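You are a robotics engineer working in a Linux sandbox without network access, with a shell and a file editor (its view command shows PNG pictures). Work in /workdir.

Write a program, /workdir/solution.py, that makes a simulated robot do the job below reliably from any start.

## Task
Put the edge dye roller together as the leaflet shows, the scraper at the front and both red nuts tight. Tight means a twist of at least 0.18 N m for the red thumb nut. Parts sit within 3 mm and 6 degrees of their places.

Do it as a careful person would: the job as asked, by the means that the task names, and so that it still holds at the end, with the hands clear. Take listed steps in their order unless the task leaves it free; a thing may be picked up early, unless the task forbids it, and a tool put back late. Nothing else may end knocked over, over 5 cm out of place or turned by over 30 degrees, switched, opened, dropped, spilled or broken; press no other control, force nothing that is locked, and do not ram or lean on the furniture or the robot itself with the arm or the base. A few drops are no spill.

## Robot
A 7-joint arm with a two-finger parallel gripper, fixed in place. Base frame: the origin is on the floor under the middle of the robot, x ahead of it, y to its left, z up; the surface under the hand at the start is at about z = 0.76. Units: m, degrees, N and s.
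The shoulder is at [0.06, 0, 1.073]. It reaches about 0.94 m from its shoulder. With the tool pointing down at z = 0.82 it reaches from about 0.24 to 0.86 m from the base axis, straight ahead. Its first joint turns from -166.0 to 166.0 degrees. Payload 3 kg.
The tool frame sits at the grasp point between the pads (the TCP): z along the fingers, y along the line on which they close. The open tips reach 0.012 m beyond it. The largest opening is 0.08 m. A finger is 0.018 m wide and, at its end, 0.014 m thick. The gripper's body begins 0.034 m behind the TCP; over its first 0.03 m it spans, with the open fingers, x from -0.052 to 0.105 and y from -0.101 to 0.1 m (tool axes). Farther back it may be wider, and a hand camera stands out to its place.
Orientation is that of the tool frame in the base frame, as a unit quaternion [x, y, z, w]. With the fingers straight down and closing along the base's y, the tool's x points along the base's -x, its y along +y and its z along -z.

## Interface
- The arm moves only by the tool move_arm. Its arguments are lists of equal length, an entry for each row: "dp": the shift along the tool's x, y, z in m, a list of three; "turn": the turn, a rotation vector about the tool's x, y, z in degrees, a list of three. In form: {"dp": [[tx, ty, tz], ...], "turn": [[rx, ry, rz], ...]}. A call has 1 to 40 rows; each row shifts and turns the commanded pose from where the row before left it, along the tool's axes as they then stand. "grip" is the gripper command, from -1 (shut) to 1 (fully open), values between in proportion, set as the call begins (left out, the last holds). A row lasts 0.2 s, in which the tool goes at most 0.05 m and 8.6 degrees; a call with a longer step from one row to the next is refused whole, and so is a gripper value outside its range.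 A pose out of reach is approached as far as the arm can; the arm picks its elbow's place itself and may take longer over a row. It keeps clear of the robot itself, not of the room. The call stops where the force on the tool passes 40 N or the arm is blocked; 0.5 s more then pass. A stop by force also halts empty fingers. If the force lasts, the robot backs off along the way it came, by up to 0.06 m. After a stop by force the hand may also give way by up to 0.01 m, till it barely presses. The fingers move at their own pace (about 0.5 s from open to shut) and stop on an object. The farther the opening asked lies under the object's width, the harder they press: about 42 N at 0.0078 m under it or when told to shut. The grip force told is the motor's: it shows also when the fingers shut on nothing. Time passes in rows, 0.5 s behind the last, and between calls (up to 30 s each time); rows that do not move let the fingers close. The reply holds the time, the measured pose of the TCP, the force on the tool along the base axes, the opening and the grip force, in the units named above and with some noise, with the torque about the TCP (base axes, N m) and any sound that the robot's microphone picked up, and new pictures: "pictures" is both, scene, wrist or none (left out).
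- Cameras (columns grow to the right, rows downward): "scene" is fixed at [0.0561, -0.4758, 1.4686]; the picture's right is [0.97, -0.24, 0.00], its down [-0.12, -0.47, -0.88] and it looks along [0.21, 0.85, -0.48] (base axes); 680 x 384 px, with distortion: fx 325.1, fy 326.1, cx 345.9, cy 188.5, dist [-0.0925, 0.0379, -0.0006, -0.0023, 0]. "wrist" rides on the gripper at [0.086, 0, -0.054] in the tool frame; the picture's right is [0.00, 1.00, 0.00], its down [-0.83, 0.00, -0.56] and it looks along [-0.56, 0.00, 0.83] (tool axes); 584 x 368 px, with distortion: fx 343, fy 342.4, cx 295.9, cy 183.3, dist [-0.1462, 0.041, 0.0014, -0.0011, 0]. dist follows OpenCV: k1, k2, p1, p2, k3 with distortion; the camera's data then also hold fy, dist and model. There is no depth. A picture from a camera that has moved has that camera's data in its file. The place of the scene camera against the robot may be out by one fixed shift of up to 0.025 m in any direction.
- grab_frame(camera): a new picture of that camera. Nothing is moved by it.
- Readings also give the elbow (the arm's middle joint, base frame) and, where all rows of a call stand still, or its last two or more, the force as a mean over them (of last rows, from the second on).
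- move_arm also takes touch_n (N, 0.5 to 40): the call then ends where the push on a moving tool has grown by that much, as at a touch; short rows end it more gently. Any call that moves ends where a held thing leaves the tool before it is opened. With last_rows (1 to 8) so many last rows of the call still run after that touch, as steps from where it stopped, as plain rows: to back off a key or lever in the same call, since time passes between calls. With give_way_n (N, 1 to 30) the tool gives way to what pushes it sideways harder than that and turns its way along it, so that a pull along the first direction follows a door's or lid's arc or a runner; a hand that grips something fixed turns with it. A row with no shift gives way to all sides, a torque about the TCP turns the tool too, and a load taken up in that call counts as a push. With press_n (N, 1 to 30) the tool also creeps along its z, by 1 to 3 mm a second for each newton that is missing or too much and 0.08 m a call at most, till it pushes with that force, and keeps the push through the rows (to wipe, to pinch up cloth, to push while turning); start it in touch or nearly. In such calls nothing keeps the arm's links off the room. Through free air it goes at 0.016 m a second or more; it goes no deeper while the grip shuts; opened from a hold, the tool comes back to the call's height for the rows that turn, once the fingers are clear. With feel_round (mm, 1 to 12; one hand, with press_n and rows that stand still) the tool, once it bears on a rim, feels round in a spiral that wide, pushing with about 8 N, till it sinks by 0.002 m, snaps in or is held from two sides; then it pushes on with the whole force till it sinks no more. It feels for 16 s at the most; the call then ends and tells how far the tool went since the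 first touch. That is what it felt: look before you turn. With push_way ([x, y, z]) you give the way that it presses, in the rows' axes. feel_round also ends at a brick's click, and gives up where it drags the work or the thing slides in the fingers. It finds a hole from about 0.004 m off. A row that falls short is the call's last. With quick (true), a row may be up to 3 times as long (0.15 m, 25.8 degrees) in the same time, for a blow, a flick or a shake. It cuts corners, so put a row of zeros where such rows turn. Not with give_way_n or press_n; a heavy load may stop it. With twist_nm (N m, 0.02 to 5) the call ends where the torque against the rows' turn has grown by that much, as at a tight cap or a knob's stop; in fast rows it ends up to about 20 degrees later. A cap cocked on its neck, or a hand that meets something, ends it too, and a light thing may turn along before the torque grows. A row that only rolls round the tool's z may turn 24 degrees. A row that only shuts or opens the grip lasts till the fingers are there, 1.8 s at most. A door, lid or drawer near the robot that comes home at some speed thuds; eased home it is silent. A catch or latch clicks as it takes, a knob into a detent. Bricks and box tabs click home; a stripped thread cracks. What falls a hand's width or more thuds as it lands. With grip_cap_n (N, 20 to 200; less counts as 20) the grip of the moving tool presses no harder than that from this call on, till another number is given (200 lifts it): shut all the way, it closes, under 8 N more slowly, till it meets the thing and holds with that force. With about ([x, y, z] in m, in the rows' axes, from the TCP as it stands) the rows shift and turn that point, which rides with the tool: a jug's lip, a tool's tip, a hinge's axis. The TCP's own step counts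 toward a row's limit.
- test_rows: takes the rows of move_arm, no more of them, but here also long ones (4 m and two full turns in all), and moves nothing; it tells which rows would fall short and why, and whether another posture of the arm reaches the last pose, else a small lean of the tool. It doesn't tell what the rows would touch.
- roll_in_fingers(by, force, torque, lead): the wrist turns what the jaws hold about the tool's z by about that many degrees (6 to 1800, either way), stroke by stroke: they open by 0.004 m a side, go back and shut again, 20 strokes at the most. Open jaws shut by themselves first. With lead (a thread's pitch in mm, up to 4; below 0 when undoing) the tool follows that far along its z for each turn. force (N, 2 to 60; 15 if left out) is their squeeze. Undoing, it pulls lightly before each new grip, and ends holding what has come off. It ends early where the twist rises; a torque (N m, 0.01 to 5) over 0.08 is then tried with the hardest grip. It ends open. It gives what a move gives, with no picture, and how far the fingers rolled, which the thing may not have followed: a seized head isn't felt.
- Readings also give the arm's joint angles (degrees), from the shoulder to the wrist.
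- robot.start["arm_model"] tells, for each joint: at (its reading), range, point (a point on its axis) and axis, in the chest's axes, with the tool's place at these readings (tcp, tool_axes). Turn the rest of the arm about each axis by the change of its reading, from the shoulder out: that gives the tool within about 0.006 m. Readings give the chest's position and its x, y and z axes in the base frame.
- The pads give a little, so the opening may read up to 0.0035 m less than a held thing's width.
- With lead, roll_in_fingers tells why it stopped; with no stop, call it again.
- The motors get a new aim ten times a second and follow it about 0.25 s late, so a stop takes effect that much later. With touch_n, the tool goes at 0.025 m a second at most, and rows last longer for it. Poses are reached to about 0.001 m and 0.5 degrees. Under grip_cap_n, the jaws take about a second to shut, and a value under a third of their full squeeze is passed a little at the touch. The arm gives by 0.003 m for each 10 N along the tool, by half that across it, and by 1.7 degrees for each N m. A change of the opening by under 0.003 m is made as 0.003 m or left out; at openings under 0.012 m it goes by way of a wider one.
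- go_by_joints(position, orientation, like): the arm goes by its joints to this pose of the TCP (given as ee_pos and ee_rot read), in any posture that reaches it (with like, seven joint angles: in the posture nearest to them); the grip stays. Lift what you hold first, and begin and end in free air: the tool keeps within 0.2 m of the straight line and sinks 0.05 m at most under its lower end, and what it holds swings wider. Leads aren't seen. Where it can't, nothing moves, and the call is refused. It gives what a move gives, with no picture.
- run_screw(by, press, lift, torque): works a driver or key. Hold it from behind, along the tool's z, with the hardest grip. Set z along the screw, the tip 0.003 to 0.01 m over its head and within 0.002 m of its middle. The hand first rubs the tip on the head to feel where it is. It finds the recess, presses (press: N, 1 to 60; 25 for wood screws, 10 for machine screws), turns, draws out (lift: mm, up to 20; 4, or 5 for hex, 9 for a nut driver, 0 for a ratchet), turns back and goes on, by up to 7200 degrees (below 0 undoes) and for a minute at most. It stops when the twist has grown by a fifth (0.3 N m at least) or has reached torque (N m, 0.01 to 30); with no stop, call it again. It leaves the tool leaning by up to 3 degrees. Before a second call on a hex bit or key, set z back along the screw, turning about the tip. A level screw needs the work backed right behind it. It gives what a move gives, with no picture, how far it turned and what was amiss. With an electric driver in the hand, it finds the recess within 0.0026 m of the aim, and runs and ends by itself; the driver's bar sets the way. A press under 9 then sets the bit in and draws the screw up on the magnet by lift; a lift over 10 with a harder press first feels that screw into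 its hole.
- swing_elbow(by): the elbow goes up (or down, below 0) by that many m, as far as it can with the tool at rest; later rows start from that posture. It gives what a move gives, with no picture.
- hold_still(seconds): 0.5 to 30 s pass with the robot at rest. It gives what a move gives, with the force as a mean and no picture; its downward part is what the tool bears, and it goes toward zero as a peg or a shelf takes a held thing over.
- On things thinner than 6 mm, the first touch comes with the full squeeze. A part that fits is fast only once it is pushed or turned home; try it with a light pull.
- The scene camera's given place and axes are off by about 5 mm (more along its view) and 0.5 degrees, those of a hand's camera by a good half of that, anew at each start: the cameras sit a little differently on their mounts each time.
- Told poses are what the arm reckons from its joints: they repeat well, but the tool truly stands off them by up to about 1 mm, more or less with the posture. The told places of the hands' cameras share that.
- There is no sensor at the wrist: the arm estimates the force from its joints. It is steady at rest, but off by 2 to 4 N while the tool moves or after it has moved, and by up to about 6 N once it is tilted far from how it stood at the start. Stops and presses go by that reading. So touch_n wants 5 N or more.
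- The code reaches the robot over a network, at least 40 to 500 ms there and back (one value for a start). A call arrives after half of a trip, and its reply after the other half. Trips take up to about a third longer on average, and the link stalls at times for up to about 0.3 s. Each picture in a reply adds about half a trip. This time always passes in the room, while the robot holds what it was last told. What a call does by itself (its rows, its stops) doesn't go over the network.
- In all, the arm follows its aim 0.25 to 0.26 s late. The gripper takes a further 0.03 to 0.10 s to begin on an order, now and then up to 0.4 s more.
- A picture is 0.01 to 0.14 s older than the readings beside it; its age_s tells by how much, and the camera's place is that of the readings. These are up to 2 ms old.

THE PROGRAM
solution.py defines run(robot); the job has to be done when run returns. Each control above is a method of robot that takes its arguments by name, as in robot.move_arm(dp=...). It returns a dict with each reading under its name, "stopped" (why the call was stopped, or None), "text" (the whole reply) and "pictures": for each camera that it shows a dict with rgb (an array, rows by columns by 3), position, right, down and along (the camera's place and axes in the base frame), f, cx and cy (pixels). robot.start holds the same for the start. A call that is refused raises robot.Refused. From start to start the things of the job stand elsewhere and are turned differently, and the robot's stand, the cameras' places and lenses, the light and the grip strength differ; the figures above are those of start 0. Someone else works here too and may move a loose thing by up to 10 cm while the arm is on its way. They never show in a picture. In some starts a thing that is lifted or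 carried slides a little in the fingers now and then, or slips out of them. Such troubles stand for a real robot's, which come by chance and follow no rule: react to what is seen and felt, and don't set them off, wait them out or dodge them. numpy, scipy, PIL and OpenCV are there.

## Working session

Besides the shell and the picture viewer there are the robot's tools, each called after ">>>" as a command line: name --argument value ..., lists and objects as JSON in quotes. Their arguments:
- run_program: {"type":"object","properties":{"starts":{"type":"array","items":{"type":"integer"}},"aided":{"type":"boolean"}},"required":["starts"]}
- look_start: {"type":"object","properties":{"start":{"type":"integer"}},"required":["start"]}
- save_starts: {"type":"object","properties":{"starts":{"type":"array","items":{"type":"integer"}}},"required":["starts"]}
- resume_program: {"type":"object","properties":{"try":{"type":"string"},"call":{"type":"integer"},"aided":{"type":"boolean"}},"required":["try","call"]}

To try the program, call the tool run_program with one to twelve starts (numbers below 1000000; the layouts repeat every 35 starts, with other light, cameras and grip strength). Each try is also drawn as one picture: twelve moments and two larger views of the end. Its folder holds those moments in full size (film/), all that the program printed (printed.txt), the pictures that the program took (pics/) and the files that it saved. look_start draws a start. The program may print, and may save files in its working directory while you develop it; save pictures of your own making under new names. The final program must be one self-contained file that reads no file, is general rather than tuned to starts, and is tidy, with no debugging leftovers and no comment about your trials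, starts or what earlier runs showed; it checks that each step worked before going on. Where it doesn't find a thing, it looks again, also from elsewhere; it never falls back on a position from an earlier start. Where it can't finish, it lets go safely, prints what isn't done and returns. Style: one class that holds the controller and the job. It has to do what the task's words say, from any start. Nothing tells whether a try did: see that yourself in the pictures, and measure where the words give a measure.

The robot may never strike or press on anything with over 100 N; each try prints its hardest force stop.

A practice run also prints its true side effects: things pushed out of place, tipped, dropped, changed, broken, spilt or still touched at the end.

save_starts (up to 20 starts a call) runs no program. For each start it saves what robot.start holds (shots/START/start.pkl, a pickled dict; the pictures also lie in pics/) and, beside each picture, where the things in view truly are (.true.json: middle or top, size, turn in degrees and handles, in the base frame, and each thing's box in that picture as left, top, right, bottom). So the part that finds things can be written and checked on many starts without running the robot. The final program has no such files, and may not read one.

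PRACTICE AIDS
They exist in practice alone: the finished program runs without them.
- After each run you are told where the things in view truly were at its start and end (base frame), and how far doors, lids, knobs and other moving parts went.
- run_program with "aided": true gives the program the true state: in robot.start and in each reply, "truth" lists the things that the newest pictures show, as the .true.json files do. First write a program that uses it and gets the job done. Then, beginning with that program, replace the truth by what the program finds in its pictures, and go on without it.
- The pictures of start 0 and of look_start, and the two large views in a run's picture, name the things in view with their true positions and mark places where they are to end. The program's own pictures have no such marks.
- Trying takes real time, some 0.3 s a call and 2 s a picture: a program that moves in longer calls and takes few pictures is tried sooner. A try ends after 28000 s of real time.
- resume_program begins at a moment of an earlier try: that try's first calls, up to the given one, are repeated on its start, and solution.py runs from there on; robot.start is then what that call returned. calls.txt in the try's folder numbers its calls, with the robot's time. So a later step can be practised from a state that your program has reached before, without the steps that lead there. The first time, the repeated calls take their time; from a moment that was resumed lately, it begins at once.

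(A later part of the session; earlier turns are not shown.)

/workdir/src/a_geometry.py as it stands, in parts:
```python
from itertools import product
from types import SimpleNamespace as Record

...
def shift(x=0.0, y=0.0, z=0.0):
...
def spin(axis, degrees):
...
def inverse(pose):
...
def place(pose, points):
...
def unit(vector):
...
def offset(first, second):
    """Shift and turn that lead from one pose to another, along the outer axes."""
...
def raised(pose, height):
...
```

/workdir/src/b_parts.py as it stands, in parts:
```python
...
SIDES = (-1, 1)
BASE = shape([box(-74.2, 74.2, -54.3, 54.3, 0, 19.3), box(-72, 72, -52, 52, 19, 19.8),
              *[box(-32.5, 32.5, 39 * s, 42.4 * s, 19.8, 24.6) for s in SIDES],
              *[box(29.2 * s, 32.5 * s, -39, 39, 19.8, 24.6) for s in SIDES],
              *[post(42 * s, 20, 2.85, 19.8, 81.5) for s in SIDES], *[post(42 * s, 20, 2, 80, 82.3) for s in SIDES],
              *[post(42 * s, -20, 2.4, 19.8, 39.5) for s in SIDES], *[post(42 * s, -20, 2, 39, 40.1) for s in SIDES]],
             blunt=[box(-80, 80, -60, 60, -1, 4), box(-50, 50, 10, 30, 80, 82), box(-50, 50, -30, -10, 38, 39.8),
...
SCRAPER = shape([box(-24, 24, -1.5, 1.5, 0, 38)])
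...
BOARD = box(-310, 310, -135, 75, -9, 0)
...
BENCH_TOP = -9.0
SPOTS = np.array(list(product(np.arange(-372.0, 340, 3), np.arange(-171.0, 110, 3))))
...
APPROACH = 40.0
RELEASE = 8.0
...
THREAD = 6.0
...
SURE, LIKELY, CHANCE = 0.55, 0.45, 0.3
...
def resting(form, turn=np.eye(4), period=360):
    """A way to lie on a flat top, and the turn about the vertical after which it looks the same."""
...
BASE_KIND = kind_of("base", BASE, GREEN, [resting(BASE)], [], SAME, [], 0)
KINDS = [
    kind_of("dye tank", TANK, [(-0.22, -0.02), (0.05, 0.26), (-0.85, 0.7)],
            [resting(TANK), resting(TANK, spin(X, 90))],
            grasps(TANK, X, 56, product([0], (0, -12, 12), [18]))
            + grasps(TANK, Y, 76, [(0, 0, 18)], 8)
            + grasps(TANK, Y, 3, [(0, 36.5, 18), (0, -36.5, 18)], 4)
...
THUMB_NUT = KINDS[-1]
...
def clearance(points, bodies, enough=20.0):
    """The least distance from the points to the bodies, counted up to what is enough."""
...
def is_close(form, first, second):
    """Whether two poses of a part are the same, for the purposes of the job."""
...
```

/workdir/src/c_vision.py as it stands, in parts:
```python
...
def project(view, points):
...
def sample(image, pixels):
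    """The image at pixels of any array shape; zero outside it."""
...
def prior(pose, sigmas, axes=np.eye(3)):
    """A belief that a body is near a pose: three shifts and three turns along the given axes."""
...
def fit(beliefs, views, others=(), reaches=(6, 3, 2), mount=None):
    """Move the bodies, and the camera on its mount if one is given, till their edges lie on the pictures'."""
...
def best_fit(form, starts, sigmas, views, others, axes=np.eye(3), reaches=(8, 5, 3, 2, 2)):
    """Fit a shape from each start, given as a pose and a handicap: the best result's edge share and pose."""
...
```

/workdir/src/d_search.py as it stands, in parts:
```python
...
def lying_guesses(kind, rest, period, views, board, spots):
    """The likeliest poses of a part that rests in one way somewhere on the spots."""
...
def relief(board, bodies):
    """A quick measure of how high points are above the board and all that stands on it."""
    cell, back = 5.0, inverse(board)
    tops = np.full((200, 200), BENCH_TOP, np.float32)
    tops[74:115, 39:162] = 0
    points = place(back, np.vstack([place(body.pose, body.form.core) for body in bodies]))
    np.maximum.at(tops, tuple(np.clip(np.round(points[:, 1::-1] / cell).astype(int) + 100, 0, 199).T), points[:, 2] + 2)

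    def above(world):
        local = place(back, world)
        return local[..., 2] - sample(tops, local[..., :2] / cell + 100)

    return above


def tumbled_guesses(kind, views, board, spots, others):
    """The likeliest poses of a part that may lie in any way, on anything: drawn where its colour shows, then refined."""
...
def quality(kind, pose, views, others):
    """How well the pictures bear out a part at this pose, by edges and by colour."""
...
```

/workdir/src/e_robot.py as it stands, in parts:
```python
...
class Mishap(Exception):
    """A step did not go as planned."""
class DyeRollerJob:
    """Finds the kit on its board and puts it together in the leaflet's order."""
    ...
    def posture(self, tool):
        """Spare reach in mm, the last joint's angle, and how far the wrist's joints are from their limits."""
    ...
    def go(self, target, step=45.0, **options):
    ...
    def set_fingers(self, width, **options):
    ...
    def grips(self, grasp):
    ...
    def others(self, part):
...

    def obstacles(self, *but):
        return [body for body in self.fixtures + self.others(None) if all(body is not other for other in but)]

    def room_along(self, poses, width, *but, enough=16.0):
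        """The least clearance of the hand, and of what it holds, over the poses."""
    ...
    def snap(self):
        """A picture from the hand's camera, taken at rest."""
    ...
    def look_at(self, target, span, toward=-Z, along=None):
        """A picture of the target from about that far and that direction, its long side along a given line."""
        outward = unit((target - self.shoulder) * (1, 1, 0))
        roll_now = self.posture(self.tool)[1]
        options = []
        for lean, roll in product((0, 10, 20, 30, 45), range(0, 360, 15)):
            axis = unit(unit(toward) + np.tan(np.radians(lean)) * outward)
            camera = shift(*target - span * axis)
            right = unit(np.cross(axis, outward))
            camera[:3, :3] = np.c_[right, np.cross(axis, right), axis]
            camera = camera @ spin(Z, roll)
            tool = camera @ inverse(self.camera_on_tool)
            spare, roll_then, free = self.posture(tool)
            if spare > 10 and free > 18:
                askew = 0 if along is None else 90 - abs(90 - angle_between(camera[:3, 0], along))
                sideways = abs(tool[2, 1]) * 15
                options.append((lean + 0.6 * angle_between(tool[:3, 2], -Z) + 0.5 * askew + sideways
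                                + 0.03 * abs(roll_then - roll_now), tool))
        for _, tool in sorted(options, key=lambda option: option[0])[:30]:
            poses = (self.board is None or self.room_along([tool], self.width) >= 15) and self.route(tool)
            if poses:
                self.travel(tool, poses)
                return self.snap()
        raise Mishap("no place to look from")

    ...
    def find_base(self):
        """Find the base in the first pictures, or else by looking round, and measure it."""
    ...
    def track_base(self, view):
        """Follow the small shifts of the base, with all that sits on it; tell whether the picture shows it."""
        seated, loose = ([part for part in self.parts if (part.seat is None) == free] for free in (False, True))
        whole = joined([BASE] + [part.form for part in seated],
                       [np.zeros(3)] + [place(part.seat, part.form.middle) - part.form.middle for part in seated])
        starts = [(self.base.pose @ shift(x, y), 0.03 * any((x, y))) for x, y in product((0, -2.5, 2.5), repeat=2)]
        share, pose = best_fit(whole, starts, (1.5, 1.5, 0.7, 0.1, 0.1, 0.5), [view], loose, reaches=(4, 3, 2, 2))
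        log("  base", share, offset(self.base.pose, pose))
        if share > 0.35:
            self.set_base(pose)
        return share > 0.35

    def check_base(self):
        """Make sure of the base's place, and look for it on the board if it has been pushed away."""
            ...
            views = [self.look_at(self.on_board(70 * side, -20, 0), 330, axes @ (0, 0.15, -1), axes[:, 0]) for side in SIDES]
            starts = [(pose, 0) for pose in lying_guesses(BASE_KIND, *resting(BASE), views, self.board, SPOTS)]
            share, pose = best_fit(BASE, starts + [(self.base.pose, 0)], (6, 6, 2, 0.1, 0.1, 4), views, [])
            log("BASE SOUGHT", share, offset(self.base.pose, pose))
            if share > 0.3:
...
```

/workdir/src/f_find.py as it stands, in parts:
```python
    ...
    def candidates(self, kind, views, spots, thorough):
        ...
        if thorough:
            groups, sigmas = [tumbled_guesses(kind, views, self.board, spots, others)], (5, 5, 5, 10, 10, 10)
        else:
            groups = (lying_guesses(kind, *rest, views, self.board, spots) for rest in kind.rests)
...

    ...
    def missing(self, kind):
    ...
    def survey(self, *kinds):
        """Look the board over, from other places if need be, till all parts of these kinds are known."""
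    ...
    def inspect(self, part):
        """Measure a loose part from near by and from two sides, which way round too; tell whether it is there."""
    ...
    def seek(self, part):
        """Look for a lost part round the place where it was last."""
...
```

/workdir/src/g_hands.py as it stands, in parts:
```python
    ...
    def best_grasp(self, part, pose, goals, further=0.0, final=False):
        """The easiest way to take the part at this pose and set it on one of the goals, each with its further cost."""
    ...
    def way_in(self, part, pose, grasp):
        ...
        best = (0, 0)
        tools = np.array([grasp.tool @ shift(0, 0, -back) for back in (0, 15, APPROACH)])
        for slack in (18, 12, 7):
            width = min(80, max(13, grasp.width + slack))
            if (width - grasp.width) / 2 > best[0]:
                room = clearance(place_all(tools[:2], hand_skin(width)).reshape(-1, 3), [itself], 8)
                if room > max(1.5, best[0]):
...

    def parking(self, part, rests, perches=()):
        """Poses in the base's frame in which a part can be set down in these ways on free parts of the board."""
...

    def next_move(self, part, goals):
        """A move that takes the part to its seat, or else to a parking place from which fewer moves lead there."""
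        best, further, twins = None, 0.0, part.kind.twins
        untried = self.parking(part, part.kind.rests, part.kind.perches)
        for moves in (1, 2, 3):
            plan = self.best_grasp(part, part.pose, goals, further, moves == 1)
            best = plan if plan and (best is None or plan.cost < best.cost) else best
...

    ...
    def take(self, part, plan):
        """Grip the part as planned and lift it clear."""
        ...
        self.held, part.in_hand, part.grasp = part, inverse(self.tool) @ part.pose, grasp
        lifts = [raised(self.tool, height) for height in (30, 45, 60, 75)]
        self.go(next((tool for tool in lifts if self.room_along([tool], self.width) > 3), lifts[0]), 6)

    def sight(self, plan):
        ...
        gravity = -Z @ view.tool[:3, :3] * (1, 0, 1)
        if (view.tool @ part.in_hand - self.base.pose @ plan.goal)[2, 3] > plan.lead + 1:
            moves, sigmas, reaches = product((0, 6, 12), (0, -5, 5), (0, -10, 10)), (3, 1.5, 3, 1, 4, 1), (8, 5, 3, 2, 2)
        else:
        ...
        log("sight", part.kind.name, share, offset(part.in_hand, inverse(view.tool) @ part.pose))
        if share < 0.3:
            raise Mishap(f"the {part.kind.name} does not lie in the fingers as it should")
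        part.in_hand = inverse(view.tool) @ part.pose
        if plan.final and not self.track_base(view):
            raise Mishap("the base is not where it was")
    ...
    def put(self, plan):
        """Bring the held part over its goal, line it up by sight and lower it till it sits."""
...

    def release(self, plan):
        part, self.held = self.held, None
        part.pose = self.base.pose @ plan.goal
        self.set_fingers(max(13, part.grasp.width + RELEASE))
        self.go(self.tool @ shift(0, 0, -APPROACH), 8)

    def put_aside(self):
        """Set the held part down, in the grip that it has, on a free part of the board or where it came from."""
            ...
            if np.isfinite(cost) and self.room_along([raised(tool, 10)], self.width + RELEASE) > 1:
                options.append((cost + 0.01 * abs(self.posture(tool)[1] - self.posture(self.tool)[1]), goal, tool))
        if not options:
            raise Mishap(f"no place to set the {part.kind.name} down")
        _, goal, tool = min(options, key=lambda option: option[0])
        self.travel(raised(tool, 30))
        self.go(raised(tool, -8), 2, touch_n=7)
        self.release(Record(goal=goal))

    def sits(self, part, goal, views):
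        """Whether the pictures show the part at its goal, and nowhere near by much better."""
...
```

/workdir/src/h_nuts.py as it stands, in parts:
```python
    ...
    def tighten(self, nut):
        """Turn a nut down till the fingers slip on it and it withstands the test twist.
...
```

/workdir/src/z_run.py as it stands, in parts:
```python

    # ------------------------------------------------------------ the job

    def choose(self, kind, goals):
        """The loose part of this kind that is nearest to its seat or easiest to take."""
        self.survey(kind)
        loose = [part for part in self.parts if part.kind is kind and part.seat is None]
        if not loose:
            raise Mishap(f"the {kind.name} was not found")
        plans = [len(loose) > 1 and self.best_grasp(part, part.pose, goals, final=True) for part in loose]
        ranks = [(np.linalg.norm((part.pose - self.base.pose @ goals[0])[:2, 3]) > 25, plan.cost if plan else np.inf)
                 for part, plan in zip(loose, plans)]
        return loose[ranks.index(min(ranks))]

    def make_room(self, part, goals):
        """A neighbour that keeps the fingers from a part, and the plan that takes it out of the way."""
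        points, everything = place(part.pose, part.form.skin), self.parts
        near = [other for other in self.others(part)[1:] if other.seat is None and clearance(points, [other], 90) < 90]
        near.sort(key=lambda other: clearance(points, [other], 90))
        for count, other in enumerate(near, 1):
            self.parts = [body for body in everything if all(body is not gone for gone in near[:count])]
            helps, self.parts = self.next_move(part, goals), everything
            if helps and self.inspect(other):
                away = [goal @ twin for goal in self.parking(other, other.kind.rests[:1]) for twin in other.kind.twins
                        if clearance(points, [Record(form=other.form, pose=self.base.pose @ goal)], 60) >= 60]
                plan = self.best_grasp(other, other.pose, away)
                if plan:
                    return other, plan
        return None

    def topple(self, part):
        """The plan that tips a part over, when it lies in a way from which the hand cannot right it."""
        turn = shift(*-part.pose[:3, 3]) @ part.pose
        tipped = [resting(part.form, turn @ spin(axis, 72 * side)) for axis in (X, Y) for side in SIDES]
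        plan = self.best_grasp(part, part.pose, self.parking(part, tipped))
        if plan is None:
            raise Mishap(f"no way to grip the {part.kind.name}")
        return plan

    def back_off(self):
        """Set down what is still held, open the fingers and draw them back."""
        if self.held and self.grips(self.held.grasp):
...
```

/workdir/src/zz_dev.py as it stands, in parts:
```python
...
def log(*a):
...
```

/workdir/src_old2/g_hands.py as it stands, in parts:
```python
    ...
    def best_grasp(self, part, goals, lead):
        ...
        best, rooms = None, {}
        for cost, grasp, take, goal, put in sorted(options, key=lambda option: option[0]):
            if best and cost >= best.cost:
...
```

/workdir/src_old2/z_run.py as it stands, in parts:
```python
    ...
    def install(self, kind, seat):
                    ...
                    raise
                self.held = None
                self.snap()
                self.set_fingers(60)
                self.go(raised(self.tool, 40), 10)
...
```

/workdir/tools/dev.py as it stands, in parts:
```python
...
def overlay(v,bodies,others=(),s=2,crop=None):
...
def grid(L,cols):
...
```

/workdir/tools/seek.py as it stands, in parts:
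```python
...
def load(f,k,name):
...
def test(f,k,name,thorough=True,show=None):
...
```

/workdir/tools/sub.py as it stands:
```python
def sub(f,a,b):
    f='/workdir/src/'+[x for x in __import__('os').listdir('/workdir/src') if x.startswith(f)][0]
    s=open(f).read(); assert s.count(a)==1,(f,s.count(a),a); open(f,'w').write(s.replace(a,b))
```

```bash
cd /workdir/tools; export OMP_NUM_THREADS=1 OPENBLAS_NUM_THREADS=1; cat > /tmp/e.py <<'E'
from sub import sub
sub('d_','''    cell, back = 5.0, inverse(board)
    tops = np.full((200, 200), BENCH_TOP, np.float32)
    tops[74:115, 39:162] = 0
    points = place(back, np.vstack([place(body.pose, body.form.core) for body in bodies]))
    np.maximum.at(tops, tuple(np.clip(np.round(points[:, 1::-1] / cell).astype(int) + 100, 0, 199).T), points[:, 2] + 2)

    def above(world):
        local = place(back, world)
        return local[..., 2] - sample(tops, local[..., :2] / cell + 100)
''','''    cell, half, back = 2.5, 200, inverse(board)
    y, x = cell * np.mgrid[-half:half + 1, -half:half + 1]
    tops = np.where((abs(x - BOARD[0]) < BOARD[3]) & (abs(y - BOARD[1]) < BOARD[4]), 0, BENCH_TOP).astype(np.float32)
    points = place(back, np.vstack([place(body.pose, body.form.core) for body in bodies]))
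    cells = np.clip(np.round(points[:, 1::-1] / cell), -half, half).astype(int) + half
    np.maximum.at(tops, tuple(cells.T), points[:, 2] + 2)
    tops = cv2.morphologyEx(tops, cv2.MORPH_CLOSE, np.ones((3, 3)))

    def above(world):
        local = place(back, world)
        return local[..., 2] - sample(tops, local[..., :2] / cell + half)
''')
sub('f_','''            groups, sigmas = [tumbled_guesses(kind, views, self.board, spots, others)], (5, 5, 5, 10, 10, 10)
''','''            seats = [raised(self.base.pose @ seat, height) for seat in kind.seats for height in (0, 7, 14, 21)]
            groups, sigmas = [seats + tumbled_guesses(kind, views, self.board, spots, others)], (5, 5, 5, 10, 10, 10)
''')
# closing sweep
sub('g_','''        tools = np.array([grasp.tool @ shift(0, 0, -back) for back in (0, 15, APPROACH)])
        for slack in (18, 12, 7):
''','''        tools = np.array([grasp.tool @ shift(0, 0, -back) for back in (0, 15, APPROACH)])
        if self.room_along([pose @ grasp.tool], grasp.width, part, enough=0) < 0:
            return best
        for slack in (18, 12, 7):
''')
sub('g_','''        best, further, twins = None, 0.0, part.kind.twins
''','''        best, further, twins = None, 0.0, part.kind.twins
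        if clearance(self.way_home(part, goals[0]), self.loose(part)) < 1:
            return None
''')
sub('g_','''    def next_move(self''','''    def way_home(self, part, goal):
        """Points on a part as it comes down to its goal."""
        return np.vstack([place(raised(self.base.pose @ goal, height), part.form.skin) for height in range(0, 61, 15)])

    def next_move(self''')
sub('e_','''    def obstacles(self''','''    def loose(self, but=None):
        return [part for part in self.parts if part.seat is None and part is not but]

    def obstacles(self''')
sub('e_','''        seated, loose = ([part for part in self.parts if (part.seat is None) == free] for free in (False, True))
''','''        seated = [part for part in self.parts if part.seat is not None]
''')
sub('e_','[view], loose, reaches','[view], self.loose(), reaches')
sub('e_','''            starts = [(pose, 0) for pose in lying_guesses(BASE_KIND, *resting(BASE), views, self.board, SPOTS)]
''','''            starts = [(pose, 0) for pose in lying_guesses(BASE_KIND, *resting(BASE), views, self.board, SPOTS)
                      if pose[:3, 1] @ axes[:, 1] > 0.5]
''')
# look_at: also from farther off
sub('e_','''        for lean, roll in product((0, 10, 20, 30, 45), range(0, 360, 15)):
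            axis = unit(unit(toward) + np.tan(np.radians(lean)) * outward)
            camera = shift(*target - span * axis)
''','''        for farther, lean, roll in product((0, 70, 140), (0, 10, 20, 30, 45), range(0, 360, 15)):
            axis = unit(unit(toward) + np.tan(np.radians(lean)) * outward)
            camera = shift(*target - (span + farther) * axis)
''')
sub('e_','''                options.append((lean + 0.6''','''                options.append((farther + lean + 0.6''')
sub('e_','key=lambda option: option[0])[:30]:','key=lambda option: option[0]):')
# lifting
sub('g_','''        lifts = [raised(self.tool, height) for height in (30, 45, 60, 75)]
        self.go(next((tool for tool in lifts if self.room_along([tool], self.width) > 3), lifts[0]), 6)
''','''        self.lift()

    def lift(self):
        """Raise the held part clear of the others; if it sticks, leave it where it is."""
        start, name = self.tool, self.held.kind.name
        lifts = [raised(start, height) for height in (30, 45, 60, 75)]
        if self.go(next((tool for tool in lifts if self.room_along([tool], self.width) > 3), lifts[0]), 6, touch_n=12):
            self.go(start, 4, touch_n=20)
            self.let_go()
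            raise Mishap(f"the {name} sticks")
''')
sub('g_','''        if (view.tool @ part.in_hand - self.base.pose @ plan.goal)[2, 3] > plan.lead + 1:
''','''        in_air = (view.tool @ part.in_hand - self.base.pose @ plan.goal)[2, 3] > plan.lead + 1
        if in_air:
''')
sub('g_','''        if share < 0.3:
            raise Mishap(f"the {part.kind.name} does not lie in the fingers as it should")
        part.in_hand = inverse(view.tool) @ part.pose
''','''        if share > CHANCE:
            part.in_hand = inverse(view.tool) @ part.pose
        elif in_air:
            raise Mishap(f"the {part.kind.name} does not lie in the fingers as it should")
        part.pose = view.tool @ part.in_hand
''')
sub('g_','''    def release(self, plan):
        part, self.held = self.held, None
        part.pose = self.base.pose @ plan.goal
        self.set_fingers(max(13, part.grasp.width + RELEASE))
        self.go(self.tool @ shift(0, 0, -APPROACH), 8)
''','''    def let_go(self):
        """Open the fingers and draw them back."""
        part, self.held = self.held, None
        if part:
            part.pose = self.tool @ part.in_hand
        self.set_fingers(max(13, (part.grasp.width if part else self.width) + RELEASE), grip_cap_n=200)
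        self.go(self.tool @ shift(0, 0, -APPROACH), 8)
''')
sub('g_','''        self.release(Record(goal=goal))
''','')
sub('g_','''self.posture(self.tool)[1]), goal, tool))''','''self.posture(self.tool)[1]), tool))''')
sub('g_','''        _, goal, tool = min(options, key=lambda option: option[0])''','''        tool = min(options, key=lambda option: option[0])[1]''')
open('/workdir/src/z_run.py','w').write('''
    # ------------------------------------------------------------ the job

    def open_seats(self):
        """The seats that are still empty, in the leaflet's order."""
        taken = [(part.kind.name, round(part.seat[0, 3])) for part in self.parts if part.seat is not None]
        return [(kind, seat) for kind in KINDS for seat in kind.seats if (kind.name, round(seat[0, 3])) not in taken]

    def choose(self, kind, goals):
        """The loose part of this kind that is on or beside its seat, or else the easiest to take."""
        self.survey(kind)
        loose = [part for part in self.loose() if part.kind is kind]
        if not loose:
            raise Mishap(f"the {kind.name} was not found")
        plans = [len(loose) > 1 and self.best_grasp(part, part.pose, goals, final=True) for part in loose]
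        gaps = [np.linalg.norm((part.pose - self.base.pose @ goals[0])[:2, 3]) for part in loose]
        ranks = [(gap > 25, gap > 100, plan.cost if plan else np.inf) for gap, plan in zip(gaps, plans)]
        return loose[ranks.index(min(ranks))]

    def make_room(self, part, goals):
        """A loose part that keeps the hand from doing its work on this one, and the plan that takes it out of the way."""
        points = np.vstack([place(part.pose, part.form.skin), self.way_home(part, goals[0]),
                            *[place(self.board @ perch, part.form.skin) for perch in part.kind.perches[:1]]])
        near = sorted(self.loose(part), key=lambda other: clearance(points, [other], 90))
        near, everything = [other for other in near if clearance(points, [other], 90) < 90], self.parts
        for count, other in enumerate(near, 1):
            self.parts = [body for body in everything if all(body is not gone for gone in near[:count])]
            helps, self.parts = self.next_move(part, goals), everything
            if helps and self.inspect(other):
                away = [goal @ twin for goal in self.parking(other, other.kind.rests[:1]) for twin in other.kind.twins
                        if clearance(points, [Record(form=other.form, pose=self.base.pose @ goal)], 60) >= 60]
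                plan = self.best_grasp(other, other.pose, away)
                if plan:
                    return other, plan
        return None

    def topple(self, part):
        """The plan that tips a part over, when it lies in a way from which the hand cannot right it."""
        turn = shift(*-part.pose[:3, 3]) @ part.pose
        tipped = [resting(part.form, turn @ spin(axis, 72 * side)) for axis in (X, Y) for side in SIDES]
        plan = self.best_grasp(part, part.pose, self.parking(part, tipped))
        if plan is None:
            raise Mishap(f"there is no way to grip the {part.kind.name}")
        return plan

    def seat_of(self, part, goals):
        """The goal at which a part stands, if any; a nut may have gone some way down its thread."""
        for goal in goals:
            height = (inverse(self.base.pose) @ part.pose - goal)[2, 3]
            goal = raised(goal, np.clip(height, -THREAD * (part.kind is THUMB_NUT), 0))
            if is_close(part.form, self.base.pose @ goal, part.pose):
                return goal
        return None

    def move(self, part, plan):
        """Take a part and set it down as planned; on its seat, make sure that it sits."""
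        log("plan" if plan.final else "PARK", part.kind.name, plan.cost, plan.opening, offset(np.eye(4), plan.grasp.tool), offset(np.eye(4), plan.goal))
        self.at_work = part
        self.take(part, plan)
        self.put(plan)
        self.let_go()
        part.pose = self.base.pose @ plan.goal
        if plan.final:
            view = self.snap()
            if not (self.track_base(view) and self.sits(part, plan.goal, [view])):
                raise Mishap(f"the {part.kind.name} does not sit")
            part.seat = plan.goal

    def install(self, kind, seat):
        """Make the next move that brings a part of this kind to its seat; once there, a nut is tightened."""
        goals = [seat @ twin for twin in kind.twins]
        part = self.at_work = self.choose(kind, goals)
        if not self.inspect(part):
            raise Mishap(f"the {kind.name} is not where it was")
        part.seat = self.seat_of(part, goals)
        if part.seat is None:
            plan = self.next_move(part, goals)
            log("planned" if plan else "NO GRASP", kind.name)
            self.move(*(plan and (part, plan)) or self.make_room(part, goals) or (part, self.topple(part)))
        if part.seat is not None:
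            self.shunned = []
            if kind is THUMB_NUT:
                self.tighten(part)

    def back_off(self):
        """Set down what is still held, and let go."""
        if self.held and self.grips(self.held.grasp):
            try:
                self.lift()
                self.put_aside()
            except Mishap as mishap:
                log("ASIDE FAILED", mishap)
                if self.held and self.grips(self.held.grasp):
                    self.go(raised(self.tool, self.board[2, 3] - self.tool[2, 3]), 4, touch_n=7)
        self.let_go()

    def recover(self):
        """After a mishap, find the base and the part at work again, and see whether the rest still sits."""
        self.back_off()
        part, self.at_work = self.at_work, None
        if part:
            self.parts, part.seat = self.others(part)[1:], None
            self.check_base()
            if self.inspect(part):
                self.parts.append(part)
            else:
                self.seek(part)
            if not self.missing(part.kind):
                for other in self.misfits():
                    log("UNSEATED", other.kind.name)
                    other.seat = None

    def misfits(self):
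        """Look the work over from three sides: the parts that do not sit where they were put."""
        views = [self.look_at(place(self.base.pose, 45 * Z), 250, self.board[:3, :3] @ toward)
                 for toward in ((0.6, 0.4, -1), (0, 0.9, -1), (-0.6, 0.4, -1))]
        self.track_base(views[1])
        return [part for part in self.parts if part.seat is not None and not self.sits(part, part.seat, views)]

    def assemble(self):
        """Fill the seats one by one, with a number of goes at each, and try the first nut once more at the end."""
        goes, trouble = Counter(), None
        while goes[len(self.open_seats())] < 12:
            goes[len(self.open_seats())] += 1
            try:
                if trouble:
                    self.recover()
                    trouble = None
                if not self.open_seats():
                    self.at_work = next(part for part in self.parts if part.kind is THUMB_NUT and part.seat[0, 3] < 0)
                    return self.tighten(self.at_work)
                self.install(*self.open_seats()[0])
                self.at_work = None
            except (Mishap, self.robot.Refused) as mishap:
                log("MISHAP", mishap)
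                trouble = mishap
        raise trouble or Mishap("a part does not get to its place")

    def run(self):
        try:
            self.find_base()
            self.survey(*KINDS)
            self.assemble()
            names = ", ".join(part.kind.name for part in self.misfits())
            print(f"Assembled, but not seen in place: {names}." if names else "The dye roller is assembled.")
        except (Mishap, self.robot.Refused) as mishap:
            left = ", ".join(kind.name for kind, _ in self.open_seats()) or "the nuts' last twist and check"
            print(f"Stopped, because {mishap}. Not done: {left}.")
            with suppress(Mishap, self.robot.Refused):
                self.back_off()
                self.go(raised(self.tool, 40))


def run(robot):
    DyeRollerJob(robot).run()
''')
sub('a_','from itertools import product\n','from collections import Counter\nfrom contextlib import suppress\nfrom itertools import product\n')
sub('e_','''        self.held = None
''','''        self.held = None
        self.at_work = None
''')
E
PYTHONPATH=. python /tmp/e.py; python seek.py 0 1 scraper > /tmp/s0.txt &  python seek.py 0 1 plate > /tmp/s1.txt; wait; sort -k4,5 /tmp/s0.txt /tmp/s1.txt; cat det3.py; cat plan.py
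```

```text
OK   024_start26 72 fence plate 23 [(0.73, 1, 0), (0.73, 1, 0)] wrong 0.20 31s
OK   025_start0 81 fence plate 0 [(0.73, 1, 0), (0.72, 1, 0)] wrong 0.42 37s
OK   025_start23 94 fence plate 41 [(0.63, 3, 0), (0.37, 171, 0)] wrong 0.37 41s
OK   025_start6 90 fence plate 59 [(0.65, 0, 0), (0.53, 12, 0)] wrong 0.53 36s
FAIL 025_start20 36 scraper 0 [(0.5, 7, 0), (0.49, 6, 0)] wrong 0.50 10s
OK   025_start0 26 scraper 0 [(0.62, 2, 0), (0.62, 2, 0)] wrong 0.00 8s
OK   025_start11 28 scraper 0 [(0.61, 2, 0), (0.61, 2, 0)] wrong 0.00 9s
OK   025_start6 26 scraper 0 [(0.62, 1, 0), (0.62, 1, 0)] wrong 0.43 9s
OK   025_start9 37 scraper 103 [(0.62, 2, 0), (0.62, 2, 0)] wrong 0.00 11s
OK   025_start18 26 scraper 42 [(0.65, 2, 0), (0.65, 2, 0)] wrong 0.35 10s
OK   025_start23 44 scraper 46 [(0.64, 3, 0), (0.64, 3, 0)] wrong 0.29 11s
OK   025_start15 41 scraper 90 [(0.65, 2, 0), (0.65, 2, 0)] wrong 0.00 9s
from det2 import *
for s in map(int,sys.argv[1:]):
    job,V=load(s); V=V[-4:]; t=time.time()
    job.inspect=lambda b:(print('   doubtful',b.kind.name,round(b.quality,2)),b.quality>.38)[1]
    job.pick_out(KINDS,V,SPOTS)
    print(s,[(p.kind.name[:4],round(float(p.quality),2)) for p in job.parts],round(time.time()-t))
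    pickle.dump([([k.name for k in KINDS].index(p.kind.name),p.pose) for p in job.parts],open(f'/workdir/view/parts{s}.pkl','wb'))
from det2 import *
def setup(s):
    d=[x for x in glob.glob(f'/workdir/runs/0*_start{s}') if x.split('/')[-1][:3] in ('009','010','011')][0]
    cal=pickle.load(open(d+'/cal.pkl','rb'))
    job=DyeRollerJob(Record(start=pickle.load(open(f'/workdir/shots/{s}/start.pkl','rb'))))
    job.mount=cal['mount']; job.set_base(cal['base']); job.set_board(job.base.pose)
    job.parts=[Record(kind=KINDS[k],form=KINDS[k].form,pose=p,seat=None,quality=1) for k,p in pickle.load(open(f'/workdir/view/parts{s}.pkl','rb'))]
    job.survey=lambda *a:None
    job.inspect=lambda p:True
    return job
def describe(job,part,plan):
    t=part.pose@plan.grasp.tool; u=job.base.pose@plan.goal@plan.grasp.tool
    return '%s w%d c%.0f r%.1f o%d lean%d/%d %s'%('' if plan.final else 'PARK',plan.grasp.width,plan.cost,0,plan.opening,angle_between(t[:3,2],-Z),angle_between(u[:3,2],-Z),np.round(plan.grasp.tool[:3,3]).astype(int).tolist())
if __name__=='__main__':
  for s in map(int,sys.argv[1:]):
    job=setup(s); out=[]; t0=time.time()
    for kind in KINDS:
        for seat in kind.seats:
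            goals=[seat@tw for tw in kind.twins]
            for _ in range(5):
                t=time.time()
                try:
                    part=job.choose(kind,goals)
                    plan=job.next_move(part,goals)
                    if plan is None: out.append('NOGRASP'); part,plan=job.make_room(part,goals)
                except Mishap as m:
                    out.append('FAIL '+str(m)); break
                out.append(part.kind.name[:4]+describe(job,part,plan)+(' %.0fs'%(time.time()-t) if time.time()-t>5 else ''))
                part.pose=job.base.pose@plan.goal
                if plan.final: part.seat=plan.goal; break
            if kind is THUMB_NUT:
                try: h,sp=job.nut_stroke(part); out.append('stroke %d %d'%(angle_between(h[:3,2],-Z),sp))
                except Mishap as m: out.append('FAIL '+str(m))
    print(s,' | '.join(out),flush=True)
```

```bash
cd /workdir/tools; export OMP_NUM_THREADS=1 OPENBLAS_NUM_THREADS=1; cat > /tmp/t.py <<'E'
from seek import *
S=[]
r=test('025_start20',36,'scraper',show=S)
job,views,kind,near,t=load('025_start20',36,'scraper')
b=Record(form=SCRAPER,pose=job.base.pose@kind.seats[0])
print(quality(kind,b.pose,views,job.others(None)), place(inverse(job.base.pose),t[0]))
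S+=[overlay(v,[b],job.others(None),s=2,crop=(t[0],(400,400))) for v in views]
cv2.imwrite('/workdir/view/a.png',grid([cv2.resize(s[100:300,100:300],None,fx=2.4,fy=2.4) for s in S],3))
E
PYTHONPATH=. python /tmp/t.py; awk -F'[c ]' '$2>=85 && $2<=150' ../runs/025_start20/log.txt | cut -c1-170 | grep -v "  base" | head -24
```

```text
[c89 p30] gripped 47.3 33.9 [ 1.3 -0.6  0.2] [-0.14  0.41 -0.13  0.03  0.06 -0.12]
[c91 p30] DROP scraper [  0.18 -23.3   90.89]
[c94 p30] MISHAP the scraper slipped out of the fingers
[c102 p33] inspect scraper 0.05 [ 0.32 -2.99 -6.49 -1.51  6.62  0.79]
[c108 p36]    [('beari', [-100, -25, 0, 0, 0, 172], 0.74), ('beari', [-150, -117, 0, 0, 0, 76], 0.72), ('rolle', [170, -85, 24, -1, 0, -180], 0.62), ('fence', [170, 20, -
[c112 p38] inspect scraper 0.31 [-3.43  0.29  3.38  1.4   4.06  1.74]
[c116 p40] inspect scraper 0.4 [-1.78  1.85 -3.06 -0.29  2.49  1.28]
[c120 p42] inspect scraper 0.29 [-0.52  1.    7.51  1.04 -7.01 -2.19]
[c124 p44] inspect scraper 0.41 [-0.79  1.53 -3.19  2.13  2.47  1.41]
[c124 p44]    [('beari', [-100, -25, 0, 0, 0, 172], 0.74), ('beari', [-150, -117, 0, 0, 0, 76], 0.72), ('rolle', [170, -85, 24, -1, 0, -180], 0.62), ('fence', [170, 20, -
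[c132 p48]    [('beari', [-100, -25, 0, 0, 0, 172], 0.74), ('beari', [-150, -117, 0, 0, 0, 76], 0.72), ('rolle', [170, -85, 24, -1, 0, -180], 0.62), ('fence', [170, 20, -
[c136 p50] inspect scraper 0.48 [-1.52  0.3  -2.04  0.64  5.26  0.27]
[c136 p50]    [('beari', [-100, -25, 0, 0, 0, 172], 0.74), ('beari', [-150, -117, 0, 0, 0, 76], 0.72), ('rolle', [170, -85, 24, -1, 0, -180], 0.62), ('fence', [170, 20, -
[c140 p52] inspect scraper 0.5 [-0.06  0.06 -0.3   0.61  0.12  0.1 ]
[c140 p52] plan scraper 25.45 21 [  17.07    0.     39.14   -0.   -156.     -0.  ] [  0.  -24.4  24.3   0.    0.    0. ]
[c143 p53] refit scraper 0.45 0.39 [ 0.3   0.17  0.09  0.06 -0.01  0.29]
[c149 p53] gripped 1.8 34.2 [ 0.8 -1.5  0.6] [ 0.12 -0.02  0.46  0.11 -0.28 -0.27]Traceback (most recent call last):
  File "/tmp/t.py", line 1, in <module>
    from seek import *
  File "/workdir/tools/seek.py", line 1, in <module>
    from episodes import *
  File "/workdir/tools/episodes.py", line 1, in <module>
    from tr import *
  File "/workdir/tools/tr.py", line 1, in <module>
    from dev import *
  File "/workdir/tools/dev.py", line 4, in <module>
    exec(compile(src,'all','exec'))
    ~~~~^^^^^^^^^^^^^^^^^^^^^^^^^^^
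  File "all", line 6, in <module>
    def loadpic(f):
    ^^^^^^^^^^
ModuleNotFoundError: No module named 'cv2'
```

View /workdir/view/a.png

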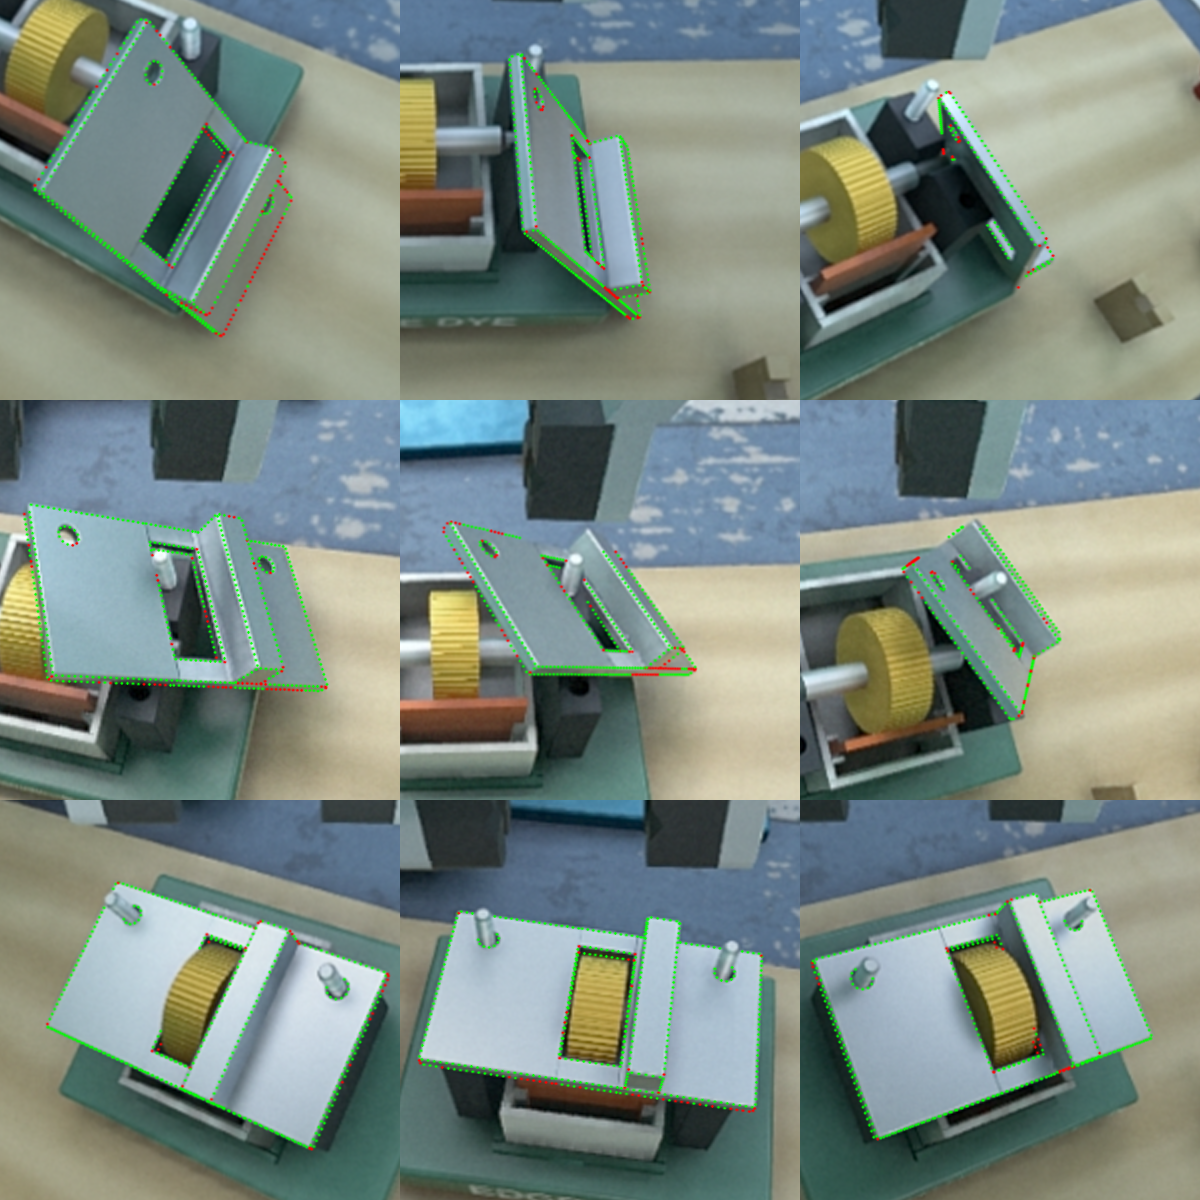

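```bash
cd /workdir/tools; export OMP_NUM_THREADS=1 OPENBLAS_NUM_THREADS=1; PYTHONPATH=.:$PYTHONPATH python /tmp/t.py
```

```text
FAIL 025_start20 36 scraper 0 [(0.5, 7, 0), (0.49, 6, 0)] wrong 0.50 10s
0.6140527797752054 [  1.86 -24.75  42.21]
```

View /workdir/view/a.png

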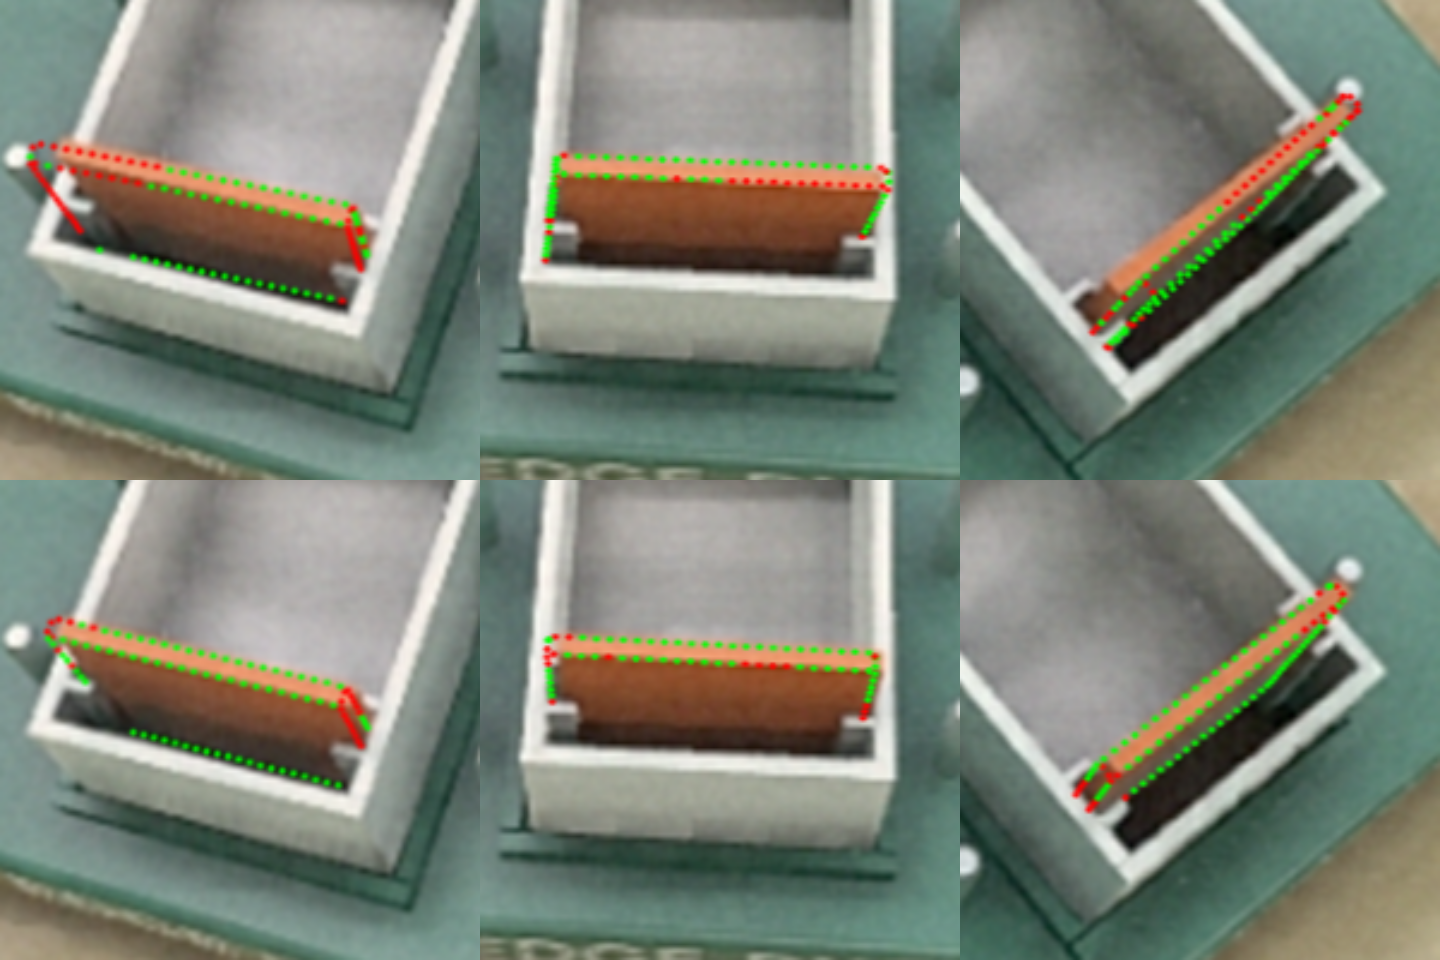

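```bash
cd /workdir/tools; export OMP_NUM_THREADS=1 OPENBLAS_NUM_THREADS=1; cat > /tmp/e.py <<'E'
from sub import sub
sub('c_','''    """Fit a shape from each start, given as a pose and a handicap: the best result's edge share and pose."""
    trials = []
    for pose, handicap in starts:
        body = Record(form=form, pose=pose)
        fit([(body, prior(pose, sigmas, axes))], views, others, reaches)
''','''    """Fit a shape from each start, given as a pose and a handicap: the best result's edge share and pose.

    The first start may be right as it is, so it is also tried with a short reach."""
    trials = []
    for (pose, handicap), steps in [(starts[0], (3, 2, 2))] + [(start, reaches) for start in starts]:
        body = Record(form=form, pose=pose)
        fit([(body, prior(pose, sigmas, axes))], views, others, steps)
''')
sub('f_','''            found = [Record(kind=kind, form=kind.form, pose=pose, seat=None) for pose in poses]
            for body in found:
                fit([(body, prior(body.pose, sigmas))], views, others, (9, 7, 5, 3, 2) if thorough else (5, 3, 2))
                body.quality = quality(kind, body.pose, views, others)
            yield sorted(found, key=lambda body: -body.quality)
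''','''            poses = [best_fit(kind.form, [(pose, 0)], sigmas, views, others, reaches=reaches)[1] for pose in poses]
            yield sorted([Record(kind=kind, form=kind.form, pose=pose, seat=None, quality=quality(kind, pose, views, others))
                          for pose in poses], key=lambda body: -body.quality)
''')
sub('f_','''            groups, sigmas = [seats + tumbled_guesses(kind, views, self.board, spots, others)], (5, 5, 5, 10, 10, 10)
''','''            groups = [seats + tumbled_guesses(kind, views, self.board, spots, others)]
            sigmas, reaches = (5, 5, 5, 10, 10, 10), (8, 5, 3, 2, 2)
''')
sub('f_','''            sigmas = (4, 4, 2, 2, 2, 4)
''','''            sigmas, reaches = (4, 4, 2, 2, 2, 4), (5, 3, 2)
''')
E
PYTHONPATH=. python /tmp/e.py; python seek.py 0 1 scraper > /tmp/s0.txt &  python seek.py 0 1 plate > /tmp/s1.txt; wait; sort -k4,5 /tmp/s0.txt /tmp/s1.txt; mkdir -p /tmp/old; cp ../view/parts*.pkl /tmp/old; (python det3.py $(seq 0 2 34) > /tmp/d0.txt & python det3.py $(seq 1 2 34) > /tmp/d1.txt; wait) ; cat /tmp/d0.txt /tmp/d1.txt | tr -d "'(),"
```

```text
OK   024_start26 72 fence plate 23 [(0.73, 1, 0), (0.73, 1, 0)] wrong 0.20 34s
OK   025_start0 81 fence plate 0 [(0.73, 1, 0), (0.72, 1, 0)] wrong 0.46 40s
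OK   025_start23 94 fence plate 41 [(0.63, 3, 0), (0.36, 169, 0)] wrong 0.36 40s
OK   025_start6 90 fence plate 59 [(0.65, 0, 0), (0.53, 12, 0)] wrong 0.53 36s
OK   025_start0 26 scraper 0 [(0.62, 2, 0), (0.62, 2, 0)] wrong 0.00 9s
OK   025_start11 28 scraper 0 [(0.62, 2, 0), (0.61, 2, 0)] wrong 0.00 9s
OK   025_start20 36 scraper 0 [(0.62, 2, 0), (0.61, 2, 0)] wrong 0.50 10s
OK   025_start6 26 scraper 0 [(0.62, 1, 0), (0.62, 1, 0)] wrong 0.30 10s
OK   025_start9 37 scraper 103 [(0.62, 2, 0), (0.62, 2, 0)] wrong 0.00 11s
OK   025_start18 26 scraper 42 [(0.66, 2, 0), (0.66, 2, 0)] wrong 0.38 11s
OK   025_start23 44 scraper 46 [(0.64, 3, 0), (0.64, 3, 0)] wrong 0.32 12s
OK   025_start15 41 scraper 90 [(0.65, 2, 0), (0.65, 2, 0)] wrong 0.00 9s
0 [dye  0.66 scra 0.72 bear 0.7 bear 0.6 roll 0.59 fenc 0.73 thum 0.71 thum 0.71] 17
2 [dye  0.74 scra 0.68 bear 0.76 bear 0.72 roll 0.6 fenc 0.74 thum 0.72 thum 0.71] 16
4 [dye  0.72 scra 0.67 bear 0.67 bear 0.62 roll 0.61 fenc 0.75 thum 0.71 thum 0.7] 17
6 [dye  0.7 scra 0.68 bear 0.72 bear 0.68 roll 0.59 fenc 0.71 thum 0.71 thum 0.7] 17
8 [dye  0.69 scra 0.64 bear 0.73 bear 0.68 roll 0.6 fenc 0.67 thum 0.7 thum 0.7] 19
10 [dye  0.73 scra 0.63 bear 0.73 bear 0.73 roll 0.55 fenc 0.72 thum 0.72 thum 0.71] 20
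   doubtful bearing block 0.32
   doubtful bearing block 0.32
   doubtful bearing block 0.31
   doubtful bearing block 0.3
12 [dye  0.64 scra 0.64 bear 0.64 roll 0.57 fenc 0.68 thum 0.69 thum 0.68] 27
14 [dye  0.71 scra 0.66 bear 0.68 roll 0.62 fenc 0.72 thum 0.71 thum 0.71] 25
16 [dye  0.69 scra 0.64 bear 0.75 bear 0.73 roll 0.58 fenc 0.73 thum 0.71 thum 0.7] 15
18 [dye  0.66 scra 0.7 bear 0.76 bear 0.7 roll 0.58 fenc 0.75 thum 0.72 thum 0.72] 18
20 [dye  0.69 scra 0.67 bear 0.74 bear 0.73 roll 0.61 fenc 0.73 thum 0.72 thum 0.71] 19
   doubtful roller 0.54
22 [dye  0.67 scra 0.65 bear 0.72 bear 0.68 fenc 0.72 thum 0.72 thum 0.71 roll 0.54] 18
24 [dye  0.65 scra 0.61 bear 0.7 bear 0.66 roll 0.59 fenc 0.7 thum 0.7 thum 0.7] 20
26 [dye  0.69 scra 0.69 bear 0.74 bear 0.73 roll 0.61 fenc 0.73 thum 0.72 thum 0.69] 22
28 [dye  0.69 scra 0.63 bear 0.73 bear 0.7 roll 0.6 fenc 0.72 thum 0.72 thum 0.72] 16
30 [dye  0.67 scra 0.66 bear 0.75 bear 0.71 roll 0.61 fenc 0.73 thum 0.72 thum 0.7] 20
   doubtful roller 0.51
32 [dye  0.64 scra 0.6 bear 0.69 bear 0.64 fenc 0.71 thum 0.69 thum 0.68 roll 0.51] 21
   doubtful roller 0.45
34 [dye  0.63 scra 0.61 bear 0.67 bear 0.67 fenc 0.65 thum 0.69 thum 0.68 roll 0.45] 20
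1 [dye  0.72 scra 0.66 bear 0.76 bear 0.74 roll 0.61 fenc 0.75 thum 0.71 thum 0.7] 20
   doubtful bearing block 0.39
3 [dye  0.65 scra 0.56 bear 0.71 roll 0.55 fenc 0.69 thum 0.68 thum 0.68 bear 0.39] 22
5 [dye  0.63 scra 0.59 bear 0.71 bear 0.61 roll 0.56 fenc 0.72 thum 0.7 thum 0.69] 16
7 [dye  0.68 scra 0.61 bear 0.64 bear 0.62 roll 0.59 fenc 0.7 thum 0.69 thum 0.68] 18
9 [dye  0.66 scra 0.63 bear 0.67 bear 0.65 roll 0.55 fenc 0.72 thum 0.69 thum 0.65] 16
   doubtful roller 0.46
11 [dye  0.62 scra 0.61 bear 0.72 bear 0.69 fenc 0.71 thum 0.7 thum 0.69 roll 0.46] 18
   doubtful roller 0.43
13 [dye  0.65 scra 0.61 bear 0.7 bear 0.65 fenc 0.68 thum 0.7 thum 0.68 roll 0.43] 18
15 [dye  0.7 scra 0.68 bear 0.72 bear 0.66 roll 0.61 fenc 0.73 thum 0.71 thum 0.71] 20
17 [dye  0.64 scra 0.56 bear 0.69 bear 0.61 roll 0.56 fenc 0.66 thum 0.71 thum 0.7] 20
   doubtful roller 0.51
19 [dye  0.65 scra 0.63 bear 0.68 bear 0.61 fenc 0.7 thum 0.71 thum 0.69 roll 0.51] 17
21 [dye  0.61 scra 0.64 bear 0.64 bear 0.61 roll 0.57 fenc 0.71 thum 0.67 thum 0.67] 19
23 [dye  0.62 scra 0.58 bear 0.71 bear 0.63 roll 0.59 fenc 0.72 thum 0.71 thum 0.69] 20
25 [dye  0.66 scra 0.64 bear 0.71 bear 0.69 roll 0.57 fenc 0.7 thum 0.69 thum 0.68] 19
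27 [dye  0.65 scra 0.6 bear 0.7 bear 0.63 roll 0.59 fenc 0.72 thum 0.7 thum 0.7] 17
29 [dye  0.69 scra 0.67 bear 0.74 bear 0.7 roll 0.6 fenc 0.74 thum 0.72 thum 0.72] 17
31 [dye  0.69 scra 0.65 bear 0.68 bear 0.67 roll 0.59 fenc 0.73 thum 0.71 thum 0.71] 18
33 [dye  0.67 scra 0.56 bear 0.7 bear 0.7 roll 0.59 fenc 0.7 thum 0.71 thum 0.7] 18
```

```bash
cd /workdir/tools; export OMP_NUM_THREADS=1 OPENBLAS_NUM_THREADS=1; cat > /tmp/t.py <<'E'
from det2 import *
for s in range(35):
    a=pickle.load(open(f'/tmp/old/parts{s}.pkl','rb')); b=pickle.load(open(f'/workdir/view/parts{s}.pkl','rb'))
    job,V=load(s)
    for k,p in a:
        d=min([np.linalg.norm(place(p,KINDS[k].form.middle)-place(q,KINDS[k].form.middle)) for j,q in b if j==k] or [999])
        if d>1.5:
            print(s,KINDS[k].name,round(d,1),place(inverse(job.board),p[:3,3]),[project(v,place(p,KINDS[k].form.middle)).round() for v in V[-4:]], quality(KINDS[k],p,V[-4:],[job.base]))
E
PYTHONPATH=.:$PYTHONPATH python /tmp/t.py
```

```text
3 bearing block 2.0 [-321.03    4.48   -2.  ] [array([421., 251.]), array([506., 283.]), array([742., 210.]), array([924., 201.])] 0.45133243552104263
12 bearing block 218.7 [-300.1    41.47   -0.17] [array([361., 308.]), array([478., 310.]), array([740., 254.]), array([964., 443.])] 0.6192393415949903
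21 scraper 1.6 [-259.32  -91.91    0.75] [array([313., 150.]), array([472., 187.]), array([725., 161.]), array([1107.,   13.])] 0.6258336964816218
21 bearing block 3.0 [-141.57  -19.63   -1.65] [array([185., 239.]), array([317., 234.]), array([547., 243.]), array([815., 166.])] 0.6112188182467194
```

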